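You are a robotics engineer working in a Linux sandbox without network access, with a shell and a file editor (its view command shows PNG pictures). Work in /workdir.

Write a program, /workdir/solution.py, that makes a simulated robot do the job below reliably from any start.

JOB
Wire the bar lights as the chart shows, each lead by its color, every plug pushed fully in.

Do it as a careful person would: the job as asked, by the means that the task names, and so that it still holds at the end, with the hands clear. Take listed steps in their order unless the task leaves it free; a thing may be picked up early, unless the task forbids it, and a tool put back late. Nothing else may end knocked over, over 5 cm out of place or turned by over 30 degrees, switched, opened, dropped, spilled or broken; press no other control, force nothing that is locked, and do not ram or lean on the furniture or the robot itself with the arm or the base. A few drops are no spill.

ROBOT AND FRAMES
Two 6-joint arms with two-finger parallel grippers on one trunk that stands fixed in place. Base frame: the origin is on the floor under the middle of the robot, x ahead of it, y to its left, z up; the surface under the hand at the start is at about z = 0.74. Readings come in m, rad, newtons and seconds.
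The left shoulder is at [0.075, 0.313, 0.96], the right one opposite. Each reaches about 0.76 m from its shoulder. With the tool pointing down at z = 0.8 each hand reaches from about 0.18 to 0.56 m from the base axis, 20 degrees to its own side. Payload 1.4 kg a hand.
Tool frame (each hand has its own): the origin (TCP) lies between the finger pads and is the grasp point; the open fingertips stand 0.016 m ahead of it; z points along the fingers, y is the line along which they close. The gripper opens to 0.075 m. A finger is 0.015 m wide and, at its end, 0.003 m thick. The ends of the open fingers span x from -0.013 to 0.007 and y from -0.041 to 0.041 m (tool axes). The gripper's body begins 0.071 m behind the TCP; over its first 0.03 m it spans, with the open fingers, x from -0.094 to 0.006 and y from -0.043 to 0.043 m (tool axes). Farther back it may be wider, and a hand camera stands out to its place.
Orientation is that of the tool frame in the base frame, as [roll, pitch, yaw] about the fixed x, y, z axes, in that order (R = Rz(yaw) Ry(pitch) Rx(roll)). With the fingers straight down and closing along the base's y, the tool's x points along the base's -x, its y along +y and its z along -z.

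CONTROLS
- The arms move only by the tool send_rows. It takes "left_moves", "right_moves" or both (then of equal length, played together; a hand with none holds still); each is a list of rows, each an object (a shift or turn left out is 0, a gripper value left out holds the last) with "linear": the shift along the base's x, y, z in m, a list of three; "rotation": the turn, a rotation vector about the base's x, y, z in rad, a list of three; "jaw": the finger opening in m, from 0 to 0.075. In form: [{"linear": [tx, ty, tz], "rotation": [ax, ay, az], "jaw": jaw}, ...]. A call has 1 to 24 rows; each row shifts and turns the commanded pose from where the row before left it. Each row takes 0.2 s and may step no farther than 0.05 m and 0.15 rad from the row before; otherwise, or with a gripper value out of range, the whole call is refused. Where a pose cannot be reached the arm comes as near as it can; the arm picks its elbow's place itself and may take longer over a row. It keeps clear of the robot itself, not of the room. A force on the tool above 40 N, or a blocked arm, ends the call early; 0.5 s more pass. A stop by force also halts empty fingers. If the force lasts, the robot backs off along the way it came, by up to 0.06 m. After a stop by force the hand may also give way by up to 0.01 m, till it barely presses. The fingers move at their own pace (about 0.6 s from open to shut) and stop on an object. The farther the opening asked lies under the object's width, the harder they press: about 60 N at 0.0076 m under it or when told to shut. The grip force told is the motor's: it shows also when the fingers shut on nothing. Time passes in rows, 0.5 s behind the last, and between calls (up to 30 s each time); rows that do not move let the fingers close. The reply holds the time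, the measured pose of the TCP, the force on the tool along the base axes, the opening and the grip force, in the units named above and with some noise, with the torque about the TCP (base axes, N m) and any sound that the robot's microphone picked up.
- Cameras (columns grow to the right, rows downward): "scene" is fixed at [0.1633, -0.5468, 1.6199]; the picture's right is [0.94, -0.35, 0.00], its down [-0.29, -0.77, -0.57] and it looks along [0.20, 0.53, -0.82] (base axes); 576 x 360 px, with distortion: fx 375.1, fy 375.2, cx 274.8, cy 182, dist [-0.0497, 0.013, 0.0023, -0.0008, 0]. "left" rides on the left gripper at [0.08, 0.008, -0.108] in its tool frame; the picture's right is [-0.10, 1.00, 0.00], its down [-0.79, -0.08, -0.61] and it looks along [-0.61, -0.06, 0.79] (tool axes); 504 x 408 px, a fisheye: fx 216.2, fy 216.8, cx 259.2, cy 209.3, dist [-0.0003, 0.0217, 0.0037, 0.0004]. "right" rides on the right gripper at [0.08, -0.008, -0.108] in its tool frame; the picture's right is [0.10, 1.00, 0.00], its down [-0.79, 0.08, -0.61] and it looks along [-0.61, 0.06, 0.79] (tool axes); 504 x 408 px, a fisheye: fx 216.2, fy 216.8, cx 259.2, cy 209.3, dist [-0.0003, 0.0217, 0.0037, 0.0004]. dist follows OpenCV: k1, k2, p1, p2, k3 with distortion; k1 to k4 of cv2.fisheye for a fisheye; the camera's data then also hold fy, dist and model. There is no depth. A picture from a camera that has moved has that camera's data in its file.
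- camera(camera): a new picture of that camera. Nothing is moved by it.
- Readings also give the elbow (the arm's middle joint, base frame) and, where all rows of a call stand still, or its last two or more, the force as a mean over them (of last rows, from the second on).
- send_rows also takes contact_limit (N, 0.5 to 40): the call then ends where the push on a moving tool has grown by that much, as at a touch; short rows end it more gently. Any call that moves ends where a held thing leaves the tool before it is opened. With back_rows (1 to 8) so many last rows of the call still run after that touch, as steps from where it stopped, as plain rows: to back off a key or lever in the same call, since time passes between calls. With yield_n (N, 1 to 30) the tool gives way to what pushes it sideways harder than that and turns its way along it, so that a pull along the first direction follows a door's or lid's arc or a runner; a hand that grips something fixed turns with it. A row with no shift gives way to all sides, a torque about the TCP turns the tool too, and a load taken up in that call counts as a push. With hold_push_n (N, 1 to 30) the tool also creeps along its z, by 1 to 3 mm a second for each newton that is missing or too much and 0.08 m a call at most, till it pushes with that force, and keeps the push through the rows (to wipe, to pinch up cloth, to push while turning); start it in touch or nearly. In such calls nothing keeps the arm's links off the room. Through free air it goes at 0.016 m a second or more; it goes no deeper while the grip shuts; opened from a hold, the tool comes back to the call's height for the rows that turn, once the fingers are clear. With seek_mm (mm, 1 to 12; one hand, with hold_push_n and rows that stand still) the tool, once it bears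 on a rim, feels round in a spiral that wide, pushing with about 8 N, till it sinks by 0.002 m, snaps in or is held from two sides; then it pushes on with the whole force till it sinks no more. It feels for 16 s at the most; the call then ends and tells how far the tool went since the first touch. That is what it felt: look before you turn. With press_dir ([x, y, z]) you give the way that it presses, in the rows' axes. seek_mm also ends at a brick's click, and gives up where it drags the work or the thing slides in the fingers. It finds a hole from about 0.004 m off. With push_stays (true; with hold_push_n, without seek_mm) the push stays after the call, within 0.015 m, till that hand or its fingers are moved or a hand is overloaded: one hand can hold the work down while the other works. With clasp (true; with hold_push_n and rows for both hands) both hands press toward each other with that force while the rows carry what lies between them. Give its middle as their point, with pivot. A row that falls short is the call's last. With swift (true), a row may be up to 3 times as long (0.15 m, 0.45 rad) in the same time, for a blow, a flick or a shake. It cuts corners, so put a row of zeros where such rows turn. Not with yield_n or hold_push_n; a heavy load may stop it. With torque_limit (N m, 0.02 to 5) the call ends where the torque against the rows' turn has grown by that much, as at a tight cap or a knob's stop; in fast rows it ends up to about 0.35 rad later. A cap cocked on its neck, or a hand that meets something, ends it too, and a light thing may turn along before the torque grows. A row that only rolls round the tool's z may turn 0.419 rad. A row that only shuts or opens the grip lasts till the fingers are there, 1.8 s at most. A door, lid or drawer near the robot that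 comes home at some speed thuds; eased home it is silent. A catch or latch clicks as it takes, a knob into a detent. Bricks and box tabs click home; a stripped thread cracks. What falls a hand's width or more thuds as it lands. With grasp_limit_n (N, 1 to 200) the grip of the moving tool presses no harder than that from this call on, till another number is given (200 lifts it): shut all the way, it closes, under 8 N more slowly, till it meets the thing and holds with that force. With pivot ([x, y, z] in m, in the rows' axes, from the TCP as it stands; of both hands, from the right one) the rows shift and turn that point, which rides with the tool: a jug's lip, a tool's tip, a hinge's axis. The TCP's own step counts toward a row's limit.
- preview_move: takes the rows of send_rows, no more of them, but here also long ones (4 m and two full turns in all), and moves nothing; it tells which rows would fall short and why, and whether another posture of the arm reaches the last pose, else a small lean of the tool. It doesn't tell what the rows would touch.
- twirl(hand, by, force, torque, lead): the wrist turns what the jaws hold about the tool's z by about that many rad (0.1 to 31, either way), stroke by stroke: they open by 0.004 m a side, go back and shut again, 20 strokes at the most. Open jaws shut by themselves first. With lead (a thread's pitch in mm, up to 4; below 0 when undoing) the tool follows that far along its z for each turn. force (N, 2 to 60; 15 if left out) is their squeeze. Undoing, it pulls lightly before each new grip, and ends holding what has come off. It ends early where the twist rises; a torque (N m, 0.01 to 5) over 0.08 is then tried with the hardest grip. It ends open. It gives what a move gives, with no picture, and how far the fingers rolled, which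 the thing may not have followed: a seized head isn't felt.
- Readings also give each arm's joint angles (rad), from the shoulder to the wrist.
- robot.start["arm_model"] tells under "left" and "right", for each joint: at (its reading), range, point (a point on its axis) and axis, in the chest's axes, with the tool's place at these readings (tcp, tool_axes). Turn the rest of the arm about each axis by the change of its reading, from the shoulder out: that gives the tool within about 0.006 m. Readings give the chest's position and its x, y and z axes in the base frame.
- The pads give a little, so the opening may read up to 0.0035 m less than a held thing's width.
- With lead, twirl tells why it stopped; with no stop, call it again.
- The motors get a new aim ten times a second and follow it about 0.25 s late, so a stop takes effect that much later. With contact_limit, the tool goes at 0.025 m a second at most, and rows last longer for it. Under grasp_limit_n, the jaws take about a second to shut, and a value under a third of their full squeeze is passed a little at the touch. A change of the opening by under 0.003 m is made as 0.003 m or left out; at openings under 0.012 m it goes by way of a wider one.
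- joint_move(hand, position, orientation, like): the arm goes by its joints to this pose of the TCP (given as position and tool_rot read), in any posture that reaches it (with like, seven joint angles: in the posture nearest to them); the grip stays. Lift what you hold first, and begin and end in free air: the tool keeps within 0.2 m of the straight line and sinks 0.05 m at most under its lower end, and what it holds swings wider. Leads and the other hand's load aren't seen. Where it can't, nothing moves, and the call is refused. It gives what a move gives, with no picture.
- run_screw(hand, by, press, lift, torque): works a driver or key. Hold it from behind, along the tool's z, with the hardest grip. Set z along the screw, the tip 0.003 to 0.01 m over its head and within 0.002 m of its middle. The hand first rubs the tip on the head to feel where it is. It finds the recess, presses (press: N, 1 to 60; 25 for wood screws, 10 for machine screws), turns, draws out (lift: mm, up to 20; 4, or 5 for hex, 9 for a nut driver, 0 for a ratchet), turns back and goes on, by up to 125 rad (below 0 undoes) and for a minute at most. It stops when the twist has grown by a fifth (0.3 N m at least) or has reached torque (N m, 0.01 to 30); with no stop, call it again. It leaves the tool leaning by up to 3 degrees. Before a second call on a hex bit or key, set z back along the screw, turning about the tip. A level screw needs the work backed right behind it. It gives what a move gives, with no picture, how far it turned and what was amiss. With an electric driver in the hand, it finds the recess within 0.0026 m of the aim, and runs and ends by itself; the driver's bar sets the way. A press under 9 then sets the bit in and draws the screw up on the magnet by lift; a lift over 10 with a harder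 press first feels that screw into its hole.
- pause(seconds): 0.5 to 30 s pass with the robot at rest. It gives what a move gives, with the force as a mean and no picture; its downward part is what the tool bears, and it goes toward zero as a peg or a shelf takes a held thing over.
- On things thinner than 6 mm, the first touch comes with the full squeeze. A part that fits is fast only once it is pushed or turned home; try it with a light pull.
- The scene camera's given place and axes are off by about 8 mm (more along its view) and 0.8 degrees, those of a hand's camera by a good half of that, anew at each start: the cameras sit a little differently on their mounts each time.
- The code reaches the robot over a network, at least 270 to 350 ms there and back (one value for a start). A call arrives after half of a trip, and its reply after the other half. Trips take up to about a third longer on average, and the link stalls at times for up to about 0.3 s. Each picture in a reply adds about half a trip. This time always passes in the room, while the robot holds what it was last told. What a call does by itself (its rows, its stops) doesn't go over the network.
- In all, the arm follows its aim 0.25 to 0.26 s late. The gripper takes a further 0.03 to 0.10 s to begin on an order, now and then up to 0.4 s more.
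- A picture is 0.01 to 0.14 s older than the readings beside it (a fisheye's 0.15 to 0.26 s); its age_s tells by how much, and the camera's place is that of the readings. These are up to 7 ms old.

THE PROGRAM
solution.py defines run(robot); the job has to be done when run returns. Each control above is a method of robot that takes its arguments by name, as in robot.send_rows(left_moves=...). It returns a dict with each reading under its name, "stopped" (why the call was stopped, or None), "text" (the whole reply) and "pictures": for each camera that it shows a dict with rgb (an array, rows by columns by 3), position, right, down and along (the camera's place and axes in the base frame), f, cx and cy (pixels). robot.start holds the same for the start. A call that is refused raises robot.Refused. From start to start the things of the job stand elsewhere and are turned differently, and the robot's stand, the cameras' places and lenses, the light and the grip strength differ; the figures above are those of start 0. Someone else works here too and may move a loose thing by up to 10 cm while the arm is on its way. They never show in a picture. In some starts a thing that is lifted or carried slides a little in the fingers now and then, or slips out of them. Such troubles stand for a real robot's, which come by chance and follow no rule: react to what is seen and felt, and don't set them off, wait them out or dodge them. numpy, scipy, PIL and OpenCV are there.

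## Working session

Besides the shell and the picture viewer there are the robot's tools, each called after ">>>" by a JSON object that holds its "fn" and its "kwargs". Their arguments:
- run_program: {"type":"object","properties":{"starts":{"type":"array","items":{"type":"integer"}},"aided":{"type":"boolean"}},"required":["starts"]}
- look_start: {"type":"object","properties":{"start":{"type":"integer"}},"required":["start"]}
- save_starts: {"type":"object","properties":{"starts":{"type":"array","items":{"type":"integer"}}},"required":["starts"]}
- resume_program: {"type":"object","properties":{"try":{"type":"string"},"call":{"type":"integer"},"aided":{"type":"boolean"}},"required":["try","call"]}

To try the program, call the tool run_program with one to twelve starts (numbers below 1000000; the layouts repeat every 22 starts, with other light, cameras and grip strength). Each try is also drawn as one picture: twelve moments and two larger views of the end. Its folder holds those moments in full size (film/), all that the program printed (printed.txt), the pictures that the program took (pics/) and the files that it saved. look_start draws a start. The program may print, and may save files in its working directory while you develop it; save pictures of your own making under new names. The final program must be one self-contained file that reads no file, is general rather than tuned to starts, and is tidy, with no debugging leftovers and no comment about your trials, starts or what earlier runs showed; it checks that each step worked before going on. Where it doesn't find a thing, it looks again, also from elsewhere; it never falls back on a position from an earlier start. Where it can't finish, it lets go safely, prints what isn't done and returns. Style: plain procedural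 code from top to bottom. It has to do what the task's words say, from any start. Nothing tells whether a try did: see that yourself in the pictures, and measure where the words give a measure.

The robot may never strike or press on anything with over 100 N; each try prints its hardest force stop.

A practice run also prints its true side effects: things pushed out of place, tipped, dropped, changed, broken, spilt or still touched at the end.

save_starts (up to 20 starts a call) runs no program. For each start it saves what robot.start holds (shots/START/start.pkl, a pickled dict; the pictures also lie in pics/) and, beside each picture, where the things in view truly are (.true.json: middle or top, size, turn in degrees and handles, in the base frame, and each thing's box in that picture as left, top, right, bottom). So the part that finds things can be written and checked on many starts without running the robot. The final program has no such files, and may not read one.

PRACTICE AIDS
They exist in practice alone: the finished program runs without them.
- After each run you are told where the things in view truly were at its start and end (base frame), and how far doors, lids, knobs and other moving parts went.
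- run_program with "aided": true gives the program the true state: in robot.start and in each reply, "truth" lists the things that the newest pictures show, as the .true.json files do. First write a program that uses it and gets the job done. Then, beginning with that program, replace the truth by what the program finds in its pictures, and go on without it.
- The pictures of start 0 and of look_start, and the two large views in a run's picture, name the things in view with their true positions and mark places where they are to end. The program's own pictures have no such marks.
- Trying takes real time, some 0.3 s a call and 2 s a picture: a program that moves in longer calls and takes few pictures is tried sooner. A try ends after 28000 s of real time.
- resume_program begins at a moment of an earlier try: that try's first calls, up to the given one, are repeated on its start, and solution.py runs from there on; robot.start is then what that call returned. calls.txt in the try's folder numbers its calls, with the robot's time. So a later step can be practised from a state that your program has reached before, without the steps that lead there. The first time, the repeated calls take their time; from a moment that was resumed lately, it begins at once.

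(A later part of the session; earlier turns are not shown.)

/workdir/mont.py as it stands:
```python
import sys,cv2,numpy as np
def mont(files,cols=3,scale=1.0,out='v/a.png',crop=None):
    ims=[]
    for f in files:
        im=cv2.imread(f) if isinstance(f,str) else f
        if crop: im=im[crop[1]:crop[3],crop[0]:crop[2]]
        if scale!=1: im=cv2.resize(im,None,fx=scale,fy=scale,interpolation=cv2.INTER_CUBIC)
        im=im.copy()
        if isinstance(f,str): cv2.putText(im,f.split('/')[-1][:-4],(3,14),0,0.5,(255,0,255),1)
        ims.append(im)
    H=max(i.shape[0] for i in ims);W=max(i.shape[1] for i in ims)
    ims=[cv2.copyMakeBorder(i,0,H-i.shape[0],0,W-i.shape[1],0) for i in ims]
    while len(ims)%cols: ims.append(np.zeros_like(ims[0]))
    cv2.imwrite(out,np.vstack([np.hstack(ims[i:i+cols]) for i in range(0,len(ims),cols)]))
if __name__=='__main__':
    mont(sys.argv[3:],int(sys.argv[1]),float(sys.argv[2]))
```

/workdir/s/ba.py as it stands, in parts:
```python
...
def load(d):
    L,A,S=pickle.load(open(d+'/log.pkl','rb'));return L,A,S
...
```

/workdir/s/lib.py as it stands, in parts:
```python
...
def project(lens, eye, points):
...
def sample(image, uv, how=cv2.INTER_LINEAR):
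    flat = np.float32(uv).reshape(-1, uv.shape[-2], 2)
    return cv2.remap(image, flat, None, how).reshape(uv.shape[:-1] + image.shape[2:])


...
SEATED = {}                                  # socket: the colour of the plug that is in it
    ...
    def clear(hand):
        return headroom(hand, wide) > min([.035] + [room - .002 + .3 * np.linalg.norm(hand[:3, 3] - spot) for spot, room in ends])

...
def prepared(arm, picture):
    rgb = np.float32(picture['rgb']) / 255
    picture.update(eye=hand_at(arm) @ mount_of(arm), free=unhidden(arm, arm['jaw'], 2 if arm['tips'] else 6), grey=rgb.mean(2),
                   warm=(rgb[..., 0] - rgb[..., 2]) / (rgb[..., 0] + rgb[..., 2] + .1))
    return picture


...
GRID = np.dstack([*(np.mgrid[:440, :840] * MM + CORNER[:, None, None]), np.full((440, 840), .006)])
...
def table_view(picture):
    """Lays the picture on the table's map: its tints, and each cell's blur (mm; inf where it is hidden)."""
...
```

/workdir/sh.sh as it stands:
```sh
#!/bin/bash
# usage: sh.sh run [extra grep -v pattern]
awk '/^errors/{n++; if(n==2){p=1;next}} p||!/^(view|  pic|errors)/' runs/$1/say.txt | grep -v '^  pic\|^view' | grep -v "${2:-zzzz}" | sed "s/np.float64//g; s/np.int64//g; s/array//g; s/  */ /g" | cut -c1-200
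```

View /workdir/runs/031_start2/film.png

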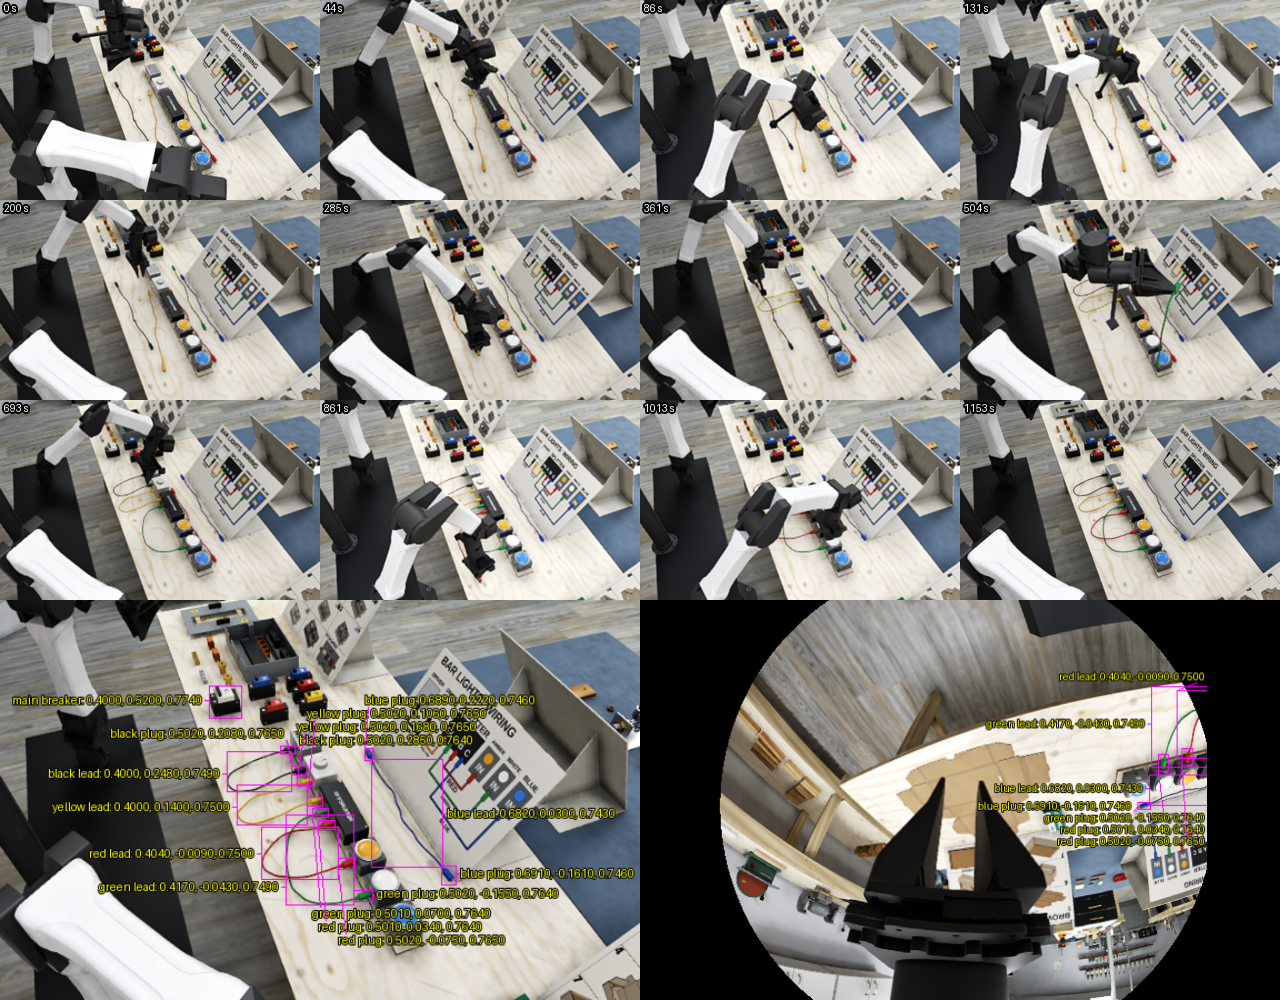

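```bash
cd /workdir/s; python3 -c "
import pickle, numpy as np
L=pickle.load(open('lay.pkl','rb'))
for s in sorted(L):
    bar,pl=L[s]
    print(s, np.round(bar[:2],3), ' | '.join(c[:3]+' '+' '.join('(%d,%d)'%tuple(((np.array(p)-bar)[:2]*1e3).round()) for p in ps) for c,ps in pl.items()))
"
```

```text
0 [0.465 0.08 ] bla (-120,304) (-122,-79) | yel (-65,216) (-44,-167) | gre (107,303) (127,-78) | red (116,228) (79,-149) | blu (154,200) (153,-183)
1 [ 0.465 -0.02 ] bla (4,340) (-111,-26) | yel (-146,186) (-82,-191) | gre (85,204) (85,-179) | red (101,84) (101,-299) | blu (155,211) (154,-172)
2 [0.515 0.03 ] bla (-158,255) (-121,-127) | yel (-29,145) (-108,-230) | gre (149,269) (123,-113) | red (88,-262) (70,121) | blu (164,192) (164,-192)
3 [ 0.465 -0.02 ] bla (-55,324) (-128,-53) | yel (-86,231) (-34,-149) | gre (87,206) (124,-176) | red (79,144) (74,-239) | blu (147,259) (83,-104)
4 [ 0.465 -0.02 ] bla (-169,232) (-64,-137) | yel (-127,152) (-69,-228) | gre (130,236) (87,-144) | red (81,101) (177,-270) | blu (162,183) (104,-193)
5 [ 0.465 -0.02 ] bla (-76,309) (-152,-67) | yel (-22,123) (-147,-240) | gre (171,290) (128,-90) | red (94,101) (188,-272) | blu (71,163) (151,-211)
6 [0.465 0.08 ] bla (-105,335) (-18,-36) | yel (-12,159) (-70,-217) | gre (89,-106) (92,278) | red (109,133) (104,-251) | blu (157,236) (156,-148)
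7 [ 0.465 -0.02 ] bla (-139,152) (-109,-230) | yel (-82,263) (-12,-114) | gre (128,221) (130,-163) | red (71,177) (109,-205) | blu (91,225) (79,-158)
8 [ 0.465 -0.02 ] bla (-113,248) (-121,-136) | yel (-71,121) (-12,-258) | gre (83,331) (143,-48) | red (85,105) (163,-271) | blu (114,236) (87,-144)
9 [0.465 0.03 ] bla (-105,286) (-13,-87) | yel (-23,135) (-32,-249) | gre (133,255) (78,-124) | red (105,129) (141,-253) | blu (173,311) (157,-72)
10 [ 0.465 -0.12 ] bla (-40,248) (-19,-135) | yel (-117,211) (-100,-172) | gre (81,185) (92,-194) | red (75,112) (79,-269) | blu (153,179) (126,-203)
11 [0.515 0.03 ] bla (-66,287) (-105,-95) | yel (-39,196) (-53,-187) | gre (133,216) (131,-167) | red (102,74) (101,-309) | blu (135,293) (73,-85)
12 [ 0.465 -0.02 ] bla (-154,185) (-91,-193) | yel (-44,234) (-12,-148) | gre (70,-210) (69,174) | red (79,106) (72,-275) | blu (107,187) (142,-194)
13 [0.515 0.03 ] bla (-125,266) (-107,-116) | yel (-182,175) (-43,-179) | gre (82,164) (71,-220) | red (105,67) (85,-316) | blu (162,183) (145,-200)
14 [0.515 0.03 ] bla (-74,223) (-158,-149) | yel (-126,225) (-57,-150) | gre (181,266) (122,-113) | red (134,126) (142,-255) | blu (96,189) (124,-193)
15 [ 0.515 -0.02 ] bla (-126,157) (-139,-221) | yel (-24,276) (-159,-80) | gre (189,270) (140,-111) | red (105,101) (100,-282) | blu (118,206) (132,-177)
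16 [ 0.465 -0.02 ] bla (-20,183) (-110,-190) | yel (-26,108) (-57,-274) | gre (80,200) (127,-178) | red (125,112) (81,-259) | blu (129,148) (71,-224)
17 [ 0.465 -0.02 ] bla (-97,229) (-110,-154) | yel (-154,164) (-41,-202) | gre (86,242) (75,-141) | red (122,128) (79,-253) | blu (157,204) (161,-180)
18 [ 0.465 -0.02 ] bla (-70,326) (-16,-53) | yel (-53,74) (-19,-308) | gre (98,-142) | red (83,-209) | blu (123,103) (118,-281)
19 [ 0.465 -0.02 ] bla (-146,221) (-118,-161) | yel (-53,238) (-76,-145) | gre (105,280) (76,-101) | red (74,174) (80,-194) | blu (112,144) (154,-237)
20 [ 0.465 -0.02 ] bla (-46,341) (-98,-38) | yel (-42,86) (-11,-297) | gre (179,305) (133,-76) | red (104,166) (94,-215) | blu (76,99) (143,-265)
21 [ 0.465 -0.12 ] bla (-99,311) (-108,-72) | yel (-48,150) (-119,-227) | gre (108,209) (113,-174) | red (80,-289) | blu (174,299) (74,-71)
```

```bash
cd /workdir; ./sh.sh 031_start12 nose; echo; echo ======; ./sh.sh 031_start0 nose
```

```text
chart 0.88 ['black', 'black', 'yellow', 'yellow', 'green', 'red', 'blue', 'red', 'green', 'blue']
buried [('black', (367)), ('yellow', (14)), ('green', (32)), ('red', (7)), ('blue', (0))] ['black', 'yellow']
== black [(([-156.2, 184.7]), (99.0), (0.07), 'left', (1, 0, 0)), (([ -92.1, -195.8]), (-81.0), (0.37), 'left', (0, 30, 0))]
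raised [ -0.1 -154. 184.3 97.5 2.1 0.5] 0.22 645
down [-0.4 -0.5 1. ] -0.003 [-1.2 -0.3 7.2]
shut [0.9 0.8 0.8] 0.0109
rest [-121.3 141.6] 56.0
== black [(([-118.2, 143.6]), (56.0), (0.11), 'left', (0, 30, 0)), (([ -82.1, -215.6]), (-64.0), (0.39), 'left', (0, 38, 0))]
raised [ -0.4 -120.1 141. 55.7 2.3 5.9] 0.23 608
down [0.4 1. 0.7] -0.003 [-0.6 -0.3 5. ]
shut [1.2 4.2 0.8] 0.0109
edges [195.9 210.6] 0.356
held [-0.3 -0.4 -0.5]
touch [3.1 1.1 0.2] [-3.3 0.4 -1.4]
 ! 262.4 None ['heard: snap']
push [10.3 0.3 0.3] 7.2 True [-3.8 -0.3 -3.7] [-0.2 -1.2 -0.1]
== black [(([-122.9, -61.8]), (-85.0), (0.24), 'left', (0, 30, 0))]
raised [ -0.3 -122.8 -61.8 -84.5 2. 1.7] 0.22 663
down [-1.1 -0. 1.1] -0.003 [-0.9 1. 5.4]
shut [-1.3 -1.6 0.9] 0.0109
edges [196.9 211.9] 0.358
held [ 0.1 0.3 -1.2]
touch [1.9 0.9 1. ] [-5.8 0.6 -0.7]
 ! 322.0 None ['heard: snap']
push [9.5 0.6 0.7] 7.6 True [-5.9 0. 1.9] [ 0. -1.2 0.4]
buried [('yellow', (58)), ('green', (131)), ('red', (16)), ('blue', (0))] ['yellow']
== yellow [(([-41. , 233.8]), (92.0), (0.1), 'left', (0, 24, 0)), (([ -11.9, -148.3]), (-85.0), (0.22), 'left', (0, 30, 30))]
raised [ -0. -44.4 233.7 93.1 -0.4 5.7] 0.17 609
down [-1.7 -2.3 1. ] -0.003 [ 1.8 -0.9 5. ]
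shut [-1.1 -0.7 0.7] 0.0109
edges [195.6 213.4] 0.081
held [0. 0. 0.2]
touch [2.7 0.6 0.3] [-8.5 1.6 4. ]
 ! 372.6 None ['heard: snap']
push [9.4 0.1 1. ] 6.7 True [-4.4 1.6 -0.2] [ 0.4 -0.9 0.1]
== yellow [(([-11.5, -66.2]), (-80.0), (0.14), 'left', (0, 30, 30))]
down [0.9 0.3 1.2] -0.003 [-4.3 2.5 3.7]
shut [3.2 1.8 2. ] 0.0119
rest [-48.9 -62.6] -92.0
== yellow [(([-47.8, -65.2]), (-88.0), (0.14), 'left', (0, 30, 0))]
raised [ -0.3 -48.4 -64.9 -88.6 0.9 2.2] 0.16 646
down [-1.9 -1.1 0.6] -0.003 [-1.7 2.6 5.9]
shut [-2.2 -3.8 -0.1] 0.0112
edges [199.6 213.6] 0.12
held [ 1. 1.4 -0.2]
touch [2.9 1.5 1.1] [-4.5 0.3 -1. ]
 ! 470.4 None ['heard: snap']
push [9.8 1.1 1.2] 6.9 True [-3.1 0.4 -1. ] [ 0.6 -1.1 0.6]
buried [('green', (149)), ('red', (9)), ('blue', (0))] []
== blue [(([106.6, 186.8]), (94.0), (3.24), 'left', (1, 12, 0)), (([ 140.7, -196.9]), (-84.0), (1.25), 'right', (0, 30, 15))]
raised [ -0.4 143.8 -196.5 -84.9 -4.1 1. ] 0.17 607
down [0.3 0.2 6.5] 0.004 [-1.1 -0.1 0.3]
shut [0.5 0.4 6.8] 0.0109
over [115.8 5.6 527.6] [ -95. -350. 0.] [0.7 0.7 0.2]
 ! 519.6 None ['right hand out of reach, approached as far as the arm can: row 13 (row 13: joint 4 at its end (1 is at the shoulder); short by 0.006 m and 0.035 rad)']
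edges [189.8 203.3] 0.103
held [-6.3 -7.6 1.8]
rest [-113.1 -6.1] 84.0
== blue [(([-111.1, -1.9]), (78.0), (0.03), 'right', (0, 30, 0)), (([-135.3, -365.8]), (-62.0), (0.1), 'right', (0, 30, 0))]
raised [ -0.3 -111. -5.3 77.4 3.5 -2. ] 0.16 654
down [-0.4 0.9 -0.9] -0.003 [-1.1 -1.2 3.9]
shut [-0.4 2.5 -0.8] 0.0109
edges [204.3 215.1] 0.172
held [-0. -0.3 2.9]
touch [ 4.3 0.4 -0.3] [-13.9 -5.3 5.2]
 ! 594.9 None ['heard: snap']
push [10.6 0.6 -0. ] 6.3 True [-8.1 -2.2 1.8] [-0.1 -0.9 0.1]
== blue [(([-141.1, -328.7]), (-77.0), (0.06), 'right', (0, 30, 0))]
raised [ -0.2 -140.4 -329.2 -77.2 1.3 4.1] 0.18 632
down [-0.1 0.4 1.8] -0.003 [-2.7 1.7 9.7]
shut [-0.3 -3.3 1.6] 0.0109
edges [203.8 215.6] 0.101
held [-0. -0.2 1.3]
touch [ 4.9 -0.6 -0.1] [-5.9 -1.3 2.9]
 ! 650.1 None ['heard: snap']
push [11.4 -1.6 -0.2] 6.5 True [-6.5 0.5 -1.3] [-0.5 -0.2 -0.2]
buried [('green', (256)), ('red', (34))] []
== green [(([ 68.9, 172.6]), (90.0), 20, None, None), (([ 71.2, -211.2]), (-100.0), 20, None, None)]
rake left [ 0.1 0. -1. ] 0.004048405107100805
raked [37.3 1.2 -5.4] [-2.4 0.7 0.1]
== green [(([ 70. , 172.9]), (91.0), 20, None, None), (([ 70.8, -211.8]), (-98.0), 20, None, None)]
rake left [ 0.1 0. -1. ] 0.005066637283537877
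raked [39. 1.6 -4.4] [-4.4 1.6 0.3]
== green [(([ 68.8, 172.4]), (91.0), 20, None, None), (([ 70.8, -211.8]), (-98.0), 20, None, None)]
rake left [ 0.1 0. -1. ] 0.006
raked [39.6 0.9 -8.1] [-5.3 1. 0.7]
== green [(([ 72.7, 173.3]), (89.0), 20, None, None), (([ 70.8, -211.8]), (-98.0), 20, None, None)]
rake left [ 0.1 0. -1. ] 0.006
raked [ 39.8 0.9 -11.8] [-5.2 1.2 -0.2]
== green [(([ 77.4, 173.6]), (86.0), (8.14), 'left', (1, 24, 5)), (([ 70.8, -211.8]), (-98.0), 20, None, None)]
raised [ -0.4 76.7 174. 86.8 0.5 -7.8] 0.2 627
down [-1.3 -2.5 6.2] 0.004 [ 1.2 -0.6 2.2]
shut [-1.1 -2.8 5.1] 0.0105
over [ 73.8 -20.7 529.6] [ -95. -350. 0.] [ 0.1 0.2 -1. ]
rest [-93.4 -13.4] 80.0
== green [(([-92.8, -15.7]), (99.0), (0.05), 'right', (0, 30, 0)), (([-120.1, -380.1]), (-80.0), (0.19), 'right', (0, 30, 0))]
raised [ -0.5 -94.3 -15.1 92.7 5.1 -20.3] 0.22 538
down [ 0.7 0. -1.7] -0.003 [-0.9 0.1 1.6]
shut [ 0.4 0. -2.6] 0.0112
edges [208.3 218.6] 0.088
held [1.6 2. 2.8]
touch [ 7.7 -0.5 -1.1] [-7.8 -3.6 2.2]
 ! 958.9 None ['heard: snap']
push [14.3 -0.1 -1.2] 6.6 True [-5.3 -2.6 1.1] [ 0.1 -0.3 0. ]
== green [(([-129. , -236.2]), (-77.0), (0.05), 'right', (0, 30, 0))]
raised [ -0.3 -128.9 -238.5 -77.6 2.8 -1.4] 0.2 636
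down [0. 0.8 4.4] 0.004 [-0.7 -0.5 1.5]
shut [0. 1.2 4.2] 0.0105
edges [197.8 209.8] 0.047
held [-2.7 -3.7 2.4]
touch [1.1 0.2 0.9] [-8.5 0.2 4.3]
 ! 1012.0 None ['heard: snap']
push [7. 0.4 1. ] 5.9 True [-5.9 -0.7 2.5] [ 0.1 -0.8 0.1]
buried [('red', (36))] []
== red [(([ 83.8, 102.5]), (93.0), (8.09), 'left', (0, 0, 0)), (([ 71.7, -277.8]), (-104.0), 20, None, None)]
raised [ -0.5 83.7 105.9 93.1 -3.7 -0.6] 0.15 599
down [-2.8 -3.4 6.5] 0.004 [0.3 0.2 0.4]
shut [-2.9 -2.9 6.3] 0.0109
over [ 75.1 -93.3 522.6] [ -95. -350. 0.] [ 0.7 0.6 -0.3]
rest [-82. -3.6] 40.0
== red [(([-78.4, 3.2]), (73.0), (0.0), 'right', (0, 30, 0)), (([-113.2, -347.1]), (-76.0), (0.24), 'right', (0, 30, 0))]
raised [ -0.9 -79.5 3. 69.4 3.3 -12.1] 0.19 593
down [ 0.2 0.9 -1.2] -0.003 [-1.2 -1.9 5.2]
shut [ 1.7 0.6 -0.8] 0.0109
edges [185.3 198.3] 0.018
held [0. 0. 0.]
touch [ 2.8 0.1 -0.3] [-8.7 -2.5 1.9]
push [ 3.1 0.1 -0.2] 0.2 False [-5.6 -0.1 2.9] [-0.5 0.7 0.7]
edges [186.5 199.3] 0.033
held [-8.2 -9.6 4.1]
rest [-61.8 -5.3] 32.0
== red [(([-60.6, -4.8]), (30.0), (0.01), 'left', (0, 30, 0)), (([-126.7, -272.6]), (-54.0), (0.17), 'right', (0, 30, 0))]
raised [ -0.8 -62.5 -5.6 29.9 4.2 -12. ] 0.22 601
down [-0.2 0.8 -2. ] -0.003 [-0.2 0.1 3.3]
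shut [-0.3 1.4 -2. ] 0.0109
edges [203.6 211.3] 0.114
held [1.4 1.4 9.3]
touch [ 2.8 4.6 -3. ] [-10.8 3.1 2.3]
push [ 3.4 5.1 -3.3] 0.6 False [-9.2 -0.3 4.1] [ 1.8 1.2 -0.8]
edges [211. 233.7] 0.005
held [0. 0. 0.]
rest [-68.8 -4.8] 33.0
== red [(([-66.3, -5. ]), (30.0), (0.01), 'left', (0, 30, 0)), (([-129.7, -278.2]), (-54.0), (0.17), 'right', (0, 30, 0))]
raised [ -0.6 -65.9 -5.1 31.4 0.5 -0.5] 0.2 596
down [ 0.5 -3.2 1.4] -0.003 [-0.3 -2.7 4.8]
shut [ 0.7 -1.9 1.4] 0.0112
edges [201.7 209.7] 0.159
held [0.8 0.5 9.3]
touch [6.1 1.6 0.7] [-5.5 0.5 1.5]
 ! 1284.6 None ['heard: snap']
push [12.5 0.9 0.7] 6.4 True [-4.3 1.8 -0.9] [-0.9 -0.8 0.4]
== red [(([-138.2, -271.5]), (-73.0), (0.17), 'right', (0, 30, 0))]
raised [ -0.8 -136.9 -270.2 -72.4 2.2 -1.1] 0.19 599
down [-0.6 -0.6 0.9] -0.003 [-3.1 1.9 7.9]
shut [-0.3 -4.3 0.6] 0.0109
edges [204.5 215. ] 0.118
held [ 0. -0.2 3.3]
touch [ 2.6 -0.2 -0.1] [-8.1 -1.8 -0.1]
 ! 1346.5 None ['heard: snap']
push [9.3 0.3 0. ] 6.7 True [-5.8 -1.2 -1.6] [-0. -1.1 -0. ]
out driver OUT -1.0 0.99
out dimmer IN -1.0 1.0
out dimmer OUT -1.5 0.96
out splitter IN -1.0 0.97
out splitter A -1.0 0.97
out splitter B -2.5 0.95
out splitter C -0.5 0.93
out amber IN -1.0 0.95
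out white IN -0.5 0.95
out blue IN -0.5 0.94

======
chart 0.95 ['black', 'black', 'yellow', 'yellow', 'green', 'red', 'blue', 'red', 'green', 'blue']
buried [('black', (379)), ('yellow', (19)), ('green', (19)), ('red', (6)), ('blue', (2))] ['black', 'yellow']
== black [(([-121.2, 305.4]), (89.0), (0.05), 'left', (0, 30, 0)), (([-120.5, -82.7]), (-92.0), (0.26), 'left', (0, 30, 0))]
raised [ -0.1 -121.4 302.1 87.7 2.3 1.3] 0.27 636
down [ 0.8 0.7 -0.6] -0.003 [-1.2 -1.6 5.2]
shut [ 0.7 4.8 -1. ] 0.011
edges [190.4 203.7] 0.364
held [-0.2 -0.4 1.7]
touch [ 2.3 0.7 -0.7] [-3.6 0. -1.4]
 ! 215.8 None ['heard: snap']
push [ 9.9 0.7 -0.7] 7.6 True [-4.5 -0.2 -1. ] [ 1. -1. 0.6]
== black [(([-125.5, -63.6]), (-85.0), (0.24), 'left', (0, 30, 0))]
raised [ -0.1 -126.4 -63. -85.1 0.3 7.7] 0.24 619
down [-0.2 -0. 2. ] -0.003 [-0.9 2. 6.5]
shut [-0.1 -1.7 2.1] 0.011
edges [189.6 203.4] 0.368
held [-0.4 -0.6 1. ]
touch [ 3.7 -0.2 -0.9] [-6.1 0.2 0.4]
 ! 270.9 None ['heard: snap']
push [10.6 -0.4 -0.9] 6.8 True [-4.8 -0.6 0.4] [ 0.3 -1.1 -0.2]
buried [('yellow', (32)), ('green', (40)), ('red', (10)), ('blue', (30))] ['yellow']
== yellow [(([-64.8, 216.7]), (91.0), (0.08), 'left', (0, 30, 0)), (([ -43.6, -168.2]), (-88.0), (0.24), 'left', (0, 30, 0))]
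raised [ -0. -65. 216.8 91.4 -0.7 0.3] 0.19 633
down [ 0. -0.7 1.4] -0.003 [-0.9 0. 4.8]
shut [0.4 2.3 1.2] 0.011
edges [188.6 203.6] 0.111
held [-0.7 -0.7 -1. ]
touch [ 4.5 0.3 -1.7] [-5.5 -0.3 2.4]
 ! 322.8 None ['heard: snap']
push [12.1 -0.4 -0.8] 7.6 True [-5.8 -0.2 1.9] [ 0.1 -0.7 -0.1]
== yellow [(([ -57.5, -141.8]), (-57.0), (0.22), 'left', (0, 30, 0))]
raised [ 0. -58.1 -142.5 -57.5 -0.4 -4.5] 0.26 646
down [ 0.7 -0.5 1.7] -0.003 [-1.8 0.4 2.9]
shut [ 0.7 -1.2 1.5] 0.011
edges [188.6 202.6] 0.096
held [-0.9 -1.1 0.8]
touch [ 5. -0.3 -1.3] [-5.2 1.1 -2.5]
 ! 382.3 None ['heard: snap']
push [12.1 -0.7 -1.3] 7.1 True [-4.3 -0.4 -1.3] [-0.3 -1.1 -0.2]
buried [('green', (45)), ('red', (12)), ('blue', (2))] []
== blue [(([151.1, 200.6]), (87.0), (4.25), 'left', (0, 30, -15)), (([ 154.3, -183.7]), (-90.0), (3.31), 'right', (1, 24, 10))]
raised [ -0.6 153.9 -182.5 -90.1 2.5 -3.6] 0.23 663
down [-1.3 4.1 -0.5] -0.003 [-5.9 -1.6 0.2]
shut [-1.3 4.1 -0.4] 0.011
over [129.5 11. 533.2] [ -95. -350. 0.] [-0.4 0.9 -0. ]
 ! 439.9 None ['right hand out of reach, approached as far as the arm can: row 20 (row 20: joint 4 at its end (1 is at the shoulder); short by 0.01 m and 0.052 rad)']
rest [-122.2 -94.4] 127.0
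== blue [(([-132.2, -79.9]), (99.0), (0.05), 'right', (0, 30, 0)), (([ -80.9, -375.9]), (-133.0), (0.11), 'right', (1, 0, 0))]
raised [ 0.4 -129.2 -86.5 98.1 3.8 -1.9] 0.21 703
down [-0.3 0.2 -2.1] -0.003 [-1. -1.1 3.6]
 ! 479.2 stopped in row 1 (right hand): the force on the tool passed its limit at 40 N (the readings are from after the stop); the commanded pose is now the measured one []
shut [-0. 1.8 -1. ] 0.0107
edges [203.5 215.8] 0.179
held [-0.8 -1.1 -0.1]
touch [ 4.8 -1.5 1.2] [-6.1 -1.6 -0.1]
 ! 508.2 None ['heard: snap']
push [11.3 -1.1 1.2] 6.5 True [-3.8 1.4 1.2] [ 0.1 -1. -0.3]
== blue [(([ -76.3, -361.5]), (-74.0), (0.1), 'right', (0, 30, 0))]
raised [ -0.4 -75.9 -358.1 -74.3 1.7 4.4] 0.17 604
down [-0.7 -0.2 -0.3] -0.003 [-0.2 1.6 5.5]
shut [-0.4 -1.1 -0.4] 0.011
edges [207.1 218.3] 0.153
held [0.5 0.7 0.8]
touch [2.1 0.7 1.3] [-6.8 -1.7 0.4]
 ! 562.2 None ['heard: snap']
push [9.1 0.8 1.8] 7.0 True [-6. 0.6 2.2] [-0. -1. -0.2]
buried [('green', (67)), ('red', (12))] []
== green [(([103.8, 301.4]), (80.0), (3.12), 'left', (0, 24, 0)), (([129.2, -79.4]), (-81.0), (1.99), 'left', (0, 38, 10))]
raised [ -0.3 130.6 -80. -82.2 -3.1 4.7] 0.18 656
== green [(([103.8, 301.4]), (80.0), (3.12), 'left', (0, 24, 0)), (([128.6, -80.2]), (-81.0), (1.99), 'left', (0, 38, 10))]
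down [0.9 2.2 4.2] -0.003 [-5.9 2.4 1. ]
shut [1. 3.3 4.7] 0.0107
over [108.1 127.6 525.3] [ -95. -350. 0.] [0.8 0.4 0.5]
edges [180.9 190.9] 0.112
held [-4.3 -6.8 2.3]
touch [-6.3 -0.1 -7.5] [-12.5 1. 4. ]
push [ -5.6 -0.6 -10.2] 0.7 False [-10.4 0.2 2.9] [ 1.5 2.1 -1.5]
edges [181.2 191.7] 0.123
held [ 3.3 -9.1 0.4]
rest [-93.9 -15. ] 54.0
== green [(([-89.6, -12. ]), (38.0), (0.05), 'left', (0, 30, 0)), (([-114. , -282.7]), (-25.0), (0.1), 'right', (0, 30, 0))]
raised [ -0.1 -89.3 -10.5 38.1 -1.3 9.5] 0.21 607
down [0.9 0. 3.4] -0.003 [-0.9 2.6 6.1]
shut [0.8 0.8 3.3] 0.011
edges [188.5 202.5] 0.067
held [-1. -1.2 0.9]
touch [ 5.6 -0.8 0.1] [-2.9 0.5 -0.4]
 ! 715.7 None ['heard: snap']
push [12.3 -0.2 -0.2] 6.7 True [-2.5 0.1 -3.8] [-0.5 -0.9 0. ]
== green [(([-127.4, -254.1]), (-75.0), (0.07), 'right', (0, 24, 0))]
raised [ -0.2 -124.9 -254.9 -75. 1.7 7. ] 0.18 610
down [ 0.4 -0.1 -0.5] -0.003 [-1.5 -0.4 5.7]
shut [ 0.7 -1.6 -0.4] 0.011
edges [205. 219.5] 0.045
held [0.2 0.1 1.2]
touch [ 3. -0.2 0.7] [-8.6 -1.5 -0.3]
 ! 772.0 None ['heard: snap']
push [10. 0.3 1. ] 7.1 True [-4.4 0. 0.7] [-0.1 -1.2 -0.2]
buried [('red', (64))] []
== red [(([114.4, 228. ]), (95.0), (1.83), 'left', (0, 30, -10)), (([ 81.2, -150.5]), (-100.0), 20, None, None)]
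raised [ -0.4 118.6 229. 94.8 -4.3 -0.1] 0.28 575
down [-0.9 1.5 1.7] -0.003 [-6.5 0.2 4. ]
shut [-1. 0.1 1.7] 0.0107
over [ 94.1 27. 519.3] [ -95. -350. 0.] [0.8 0.5 0.3]
edges [187.4 201.7] 0.115
held [-1.4 -1.7 0.7]
touch [ 2.6 -0.5 0.4] [-4.3 -1.4 -0.9]
 ! 845.9 None ['heard: snap']
push [ 9.3 -0.6 -0.1] 6.7 True [-5.5 1.1 1.3] [-0.4 -1.2 -0.3]
== red [(([-122.2, -280.4]), (-72.0), (0.17), 'left', (0, 30, 0))]
raised [ -0.5 -121.1 -282.7 -71.2 3.2 -2.5] 0.23 633
down [ 0. -1. -0.3] -0.003 [-0.7 -0.4 4.8]
shut [ 0. -1.2 -0.2] 0.011
edges [188.4 202.4] 0.118
held [-1. -1.2 0.9]
touch [ 5. -1. 0.1] [-3.7 -1.4 -0.9]
 ! 921.7 None ['heard: snap']
push [12.1 -0.8 -0.3] 7.0 True [-4.5 0.2 -0.2] [ 0.1 -1. -0.1]
out driver OUT -1.0 1.0
out dimmer IN -1.0 1.0
out dimmer OUT -1.0 0.96
out splitter IN 0.0 0.99
out splitter A -0.5 0.96
out splitter B -0.5 0.95
out splitter C 0.0 0.94
out amber IN -1.0 0.94
out white IN -0.5 0.97
out blue IN -0.5 0.95
```

```bash
cd /workdir; grep -n "^  pic\|^==\|^down\|^raised\|^buried\|^chart" runs/031_start12/say.txt | sed "s/np.float64//g; s/np.int64//g; s/array//g; s/  */ /g" | cut -c1-110 | sed -n 24,175p; cat s/t20.py
```

```text
48: pic 23 call 50 right
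49: pic 24 call 52 right
51: pic 25 call 54 right
53: pic 26 call 56 right
56: pic 27 call 58 right
57:chart 0.88 ['black', 'black', 'yellow', 'yellow', 'green', 'red', 'blue', 'red', 'green', 'blue']
58: pic 28 call 60 right
59: pic 29 call 63 left
60: pic 30 call 65 left
61: pic 31 call 67 left
62: pic 32 call 70 right
63: pic 33 call 72 right
64: pic 34 call 75 left
65:buried [('black', (367)), ('yellow', (14)), ('green', (32)), ('red', (7)), ('blue', (0))] ['black', 'yellow
66:== black [(([-156.2, 184.7]), (99.0), (0.07), 'left', (1, 0, 0)), (([ -92.1, -195.8]), (-81.0), (0.37), 'le
67: pic 35 call 77 left
68: pic 36 call 79 left
69:raised [ -0.1 -154. 184.3 97.5 2.1 0.5] 0.22 645
70:down [-0.4 -0.5 1. ] -0.003 [-1.2 -0.3 7.2]
73: pic 37 call 90 left
74:== black [(([-118.2, 143.6]), (56.0), (0.11), 'left', (0, 30, 0)), (([ -82.1, -215.6]), (-64.0), (0.39), 'l
75: pic 38 call 92 left
76: pic 39 call 94 left
77:raised [ -0.4 -120.1 141. 55.7 2.3 5.9] 0.23 608
78:down [0.4 1. 0.7] -0.003 [-0.6 -0.3 5. ]
80: pic 40 call 101 left
83: pic 41 call 103 left
92: pic 42 call 113 left
93: pic 43 call 115 left
94:== black [(([-122.9, -61.8]), (-85.0), (0.24), 'left', (0, 30, 0))]
95: pic 44 call 117 left
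96: pic 45 call 119 left
97:raised [ -0.3 -122.8 -61.8 -84.5 2. 1.7] 0.22 663
98:down [-1.1 -0. 1.1] -0.003 [-0.9 1. 5.4]
100: pic 46 call 128 left
103: pic 47 call 130 left
112: pic 48 call 140 left
113:buried [('yellow', (58)), ('green', (131)), ('red', (16)), ('blue', (0))] ['yellow']
114:== yellow [(([-41. , 233.8]), (92.0), (0.1), 'left', (0, 24, 0)), (([ -11.9, -148.3]), (-85.0), (0.22), 'l
115: pic 49 call 142 left
116: pic 50 call 144 left
117:raised [ -0. -44.4 233.7 93.1 -0.4 5.7] 0.17 609
118:down [-1.7 -2.3 1. ] -0.003 [ 1.8 -0.9 5. ]
120: pic 51 call 152 left
123: pic 52 call 154 left
132: pic 53 call 164 left
133: pic 54 call 166 left
134:== yellow [(([-11.5, -66.2]), (-80.0), (0.14), 'left', (0, 30, 30))]
135: pic 55 call 168 left
136:down [0.9 0.3 1.2] -0.003 [-4.3 2.5 3.7]
139: pic 56 call 180 left
140:== yellow [(([-47.8, -65.2]), (-88.0), (0.14), 'left', (0, 30, 0))]
141: pic 57 call 182 left
142: pic 58 call 184 left
143:raised [ -0.3 -48.4 -64.9 -88.6 0.9 2.2] 0.16 646
144:down [-1.9 -1.1 0.6] -0.003 [-1.7 2.6 5.9]
146: pic 59 call 195 left
149: pic 60 call 197 left
158: pic 61 call 207 left
159:buried [('green', (149)), ('red', (9)), ('blue', (0))] []
160:== blue [(([106.6, 186.8]), (94.0), (3.24), 'left', (1, 12, 0)), (([ 140.7, -196.9]), (-84.0), (1.25), 'ri
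161: pic 62 call 210 right
162: pic 63 call 212 right
163:raised [ -0.4 143.8 -196.5 -84.9 -4.1 1. ] 0.17 607
164:down [0.3 0.2 6.5] 0.004 [-1.1 -0.1 0.3]
168: pic 64 call 226 right
172: pic 65 call 232 right
173:== blue [(([-111.1, -1.9]), (78.0), (0.03), 'right', (0, 30, 0)), (([-135.3, -365.8]), (-62.0), (0.1), 'ri
174: pic 66 call 234 right
175: pic 67 call 236 right
176:raised [ -0.3 -111. -5.3 77.4 3.5 -2. ] 0.16 654
177:down [-0.4 0.9 -0.9] -0.003 [-1.1 -1.2 3.9]
179: pic 68 call 242 right
182: pic 69 call 244 right
192: pic 70 call 255 right
193: pic 71 call 257 right
194:== blue [(([-141.1, -328.7]), (-77.0), (0.06), 'right', (0, 30, 0))]
195: pic 72 call 259 right
196: pic 73 call 261 right
197:raised [ -0.2 -140.4 -329.2 -77.2 1.3 4.1] 0.18 632
198:down [-0.1 0.4 1.8] -0.003 [-2.7 1.7 9.7]
200: pic 74 call 267 right
203: pic 75 call 269 right
213: pic 76 call 280 right
214:buried [('green', (256)), ('red', (34))] []
215:== green [(([ 68.9, 172.6]), (90.0), 20, None, None), (([ 71.2, -211.2]), (-100.0), 20, None, None)]
218: pic 77 call 289 left
219: pic 78 call 291 left
220: pic 79 call 293 left
221: pic 80 call 297 right
222: pic 81 call 300 left
223: pic 82 call 303 right
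224: pic 83 call 305 right
225: pic 84 call 308 left
226: pic 85 call 310 left
227: pic 86 call 313 right
228: pic 87 call 316 left
229:== green [(([ 70. , 172.9]), (91.0), 20, None, None), (([ 70.8, -211.8]), (-98.0), 20, None, None)]
232: pic 88 call 325 left
233:== green [(([ 68.8, 172.4]), (91.0), 20, None, None), (([ 70.8, -211.8]), (-98.0), 20, None, None)]
236: pic 89 call 334 left
237:== green [(([ 72.7, 173.3]), (89.0), 20, None, None), (([ 70.8, -211.8]), (-98.0), 20, None, None)]
240: pic 90 call 343 left
241:== green [(([ 77.4, 173.6]), (86.0), (8.14), 'left', (1, 24, 5)), (([ 70.8, -211.8]), (-98.0), 20, None, N
242: pic 91 call 346 left
243: pic 92 call 348 left
244:raised [ -0.4 76.7 174. 86.8 0.5 -7.8] 0.2 627
245:down [-1.3 -2.5 6.2] 0.004 [ 1.2 -0.6 2.2]
249: pic 93 call 363 left
250: pic 94 call 366 right
251:== green [(([-92.8, -15.7]), (99.0), (0.05), 'right', (0, 30, 0)), (([-120.1, -380.1]), (-80.0), (0.19), '
252: pic 95 call 368 right
253: pic 96 call 370 right
254:raised [ -0.5 -94.3 -15.1 92.7 5.1 -20.3] 0.22 538
255:down [ 0.7 0. -1.7] -0.003 [-0.9 0.1 1.6]
257: pic 97 call 379 right
260: pic 98 call 381 right
271: pic 99 call 393 right
272: pic 100 call 395 right
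273:== green [(([-129. , -236.2]), (-77.0), (0.05), 'right', (0, 30, 0))]
274: pic 101 call 397 right
275: pic 102 call 399 right
276:raised [ -0.3 -128.9 -238.5 -77.6 2.8 -1.4] 0.2 636
277:down [0. 0.8 4.4] 0.004 [-0.7 -0.5 1.5]
279: pic 103 call 405 right
282: pic 104 call 407 right
291: pic 105 call 417 right
292:buried [('red', (36))] []
293:== red [(([ 83.8, 102.5]), (93.0), (8.09), 'left', (0, 0, 0)), (([ 71.7, -277.8]), (-104.0), 20, None, Non
294: pic 106 call 420 left
295: pic 107 call 422 left
296:raised [ -0.5 83.7 105.9 93.1 -3.7 -0.6] 0.15 599
297:down [-2.8 -3.4 6.5] 0.004 [0.3 0.2 0.4]
301: pic 108 call 437 left
302: pic 109 call 440 right
303:== red [(([-78.4, 3.2]), (73.0), (0.0), 'right', (0, 30, 0)), (([-113.2, -347.1]), (-76.0), (0.24), 'right
304: pic 110 call 442 right
305: pic 111 call 444 right
306:raised [ -0.9 -79.5 3. 69.4 3.3 -12.1] 0.19 593
307:down [ 0.2 0.9 -1.2] -0.003 [-1.2 -1.9 5.2]
309: pic 112 call 453 right
312: pic 113 call 455 right
321: pic 114 call 466 right
325: pic 115 call 472 right
326: pic 116 call 474 right
327:== red [(([-60.6, -4.8]), (30.0), (0.01), 'left', (0, 30, 0)), (([-126.7, -272.6]), (-54.0), (0.17), 'righ
328: pic 117 call 477 left
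329: pic 118 call 479 left
330:raised [ -0.8 -62.5 -5.6 29.9 4.2 -12. ] 0.22 601
331:down [-0.2 0.8 -2. ] -0.003 [-0.2 0.1 3.3]
333: pic 119 call 487 left
336: pic 120 call 489 left
import pickle,sys,cv2,numpy as np
sys.path.insert(0,'..')
from mont import mont
d=sys.argv[1]; sc=float(sys.argv[2]); cols=int(sys.argv[3]); crop=eval(sys.argv[4]); ns=list(map(int,sys.argv[5:]))
L,A,S=pickle.load(open('../runs/%s/log.pkl'%d,'rb'))
P=[e for e in L if e[0]=='pic']
ims=[]
for n in ns:
    im=np.ascontiguousarray(np.uint8(P[n][2]['rgb'])[...,::-1])
    if crop: im=im[crop[1]:crop[3],crop[0]:crop[2]]
    im=cv2.resize(im,None,fx=sc,fy=sc,interpolation=cv2.INTER_CUBIC)
    cv2.putText(im,str(n),(3,14),0,.5,(255,0,255),1); ims.append(im)
mont(ims,cols,out='../v/a.png')
```

```bash
cd /workdir/s; cat > t29.py <<'E'
# rectified picture and tints: t29.py RUN picnos
import pickle,sys
from lib import *
sys.path.insert(0,'..')
from mont import mont
d=sys.argv[1]; ns=list(map(int,sys.argv[2:]))
L,A,S=pickle.load(open('../runs/%s/log.pkl'%d,'rb'))
P=[e for e in L if e[0]=='pic']
COL=dict(black=(0,0,0),yellow=(0,220,255),green=(0,200,0),red=(0,0,255),blue=(255,0,0))
ims=[]
for n in ns:
    e=P[n]; arm=A[e[1]]; arm.update(e[3],jaw=float(e[3]['jaw'])); SEATED.clear(); SEATED.update(e[5])
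    p=prepared(arm,dict(e[2])); table_view(p)
    rgb=np.uint8(sample(np.float32(p['rgb']),project(p,p['eye'],GRID)).clip(0,255))[...,::-1]
    m=np.full(rgb.shape,255,np.uint8); m[~(p['blur']<2)]=200
    for c,t in p['tints'].items(): m[(t>.45)&(p['blur']<2)]=COL[c]
    for im in (rgb,m):
        im=np.ascontiguousarray(im[::-1,::-1]); cv2.putText(im,str(n),(3,14),0,.5,(255,0,255),1); ims.append(im)
mont(ims,2,out='../v/a.png')
E
python3 t29.py 031_start12 62 91 106
```

```text
(no output)
```

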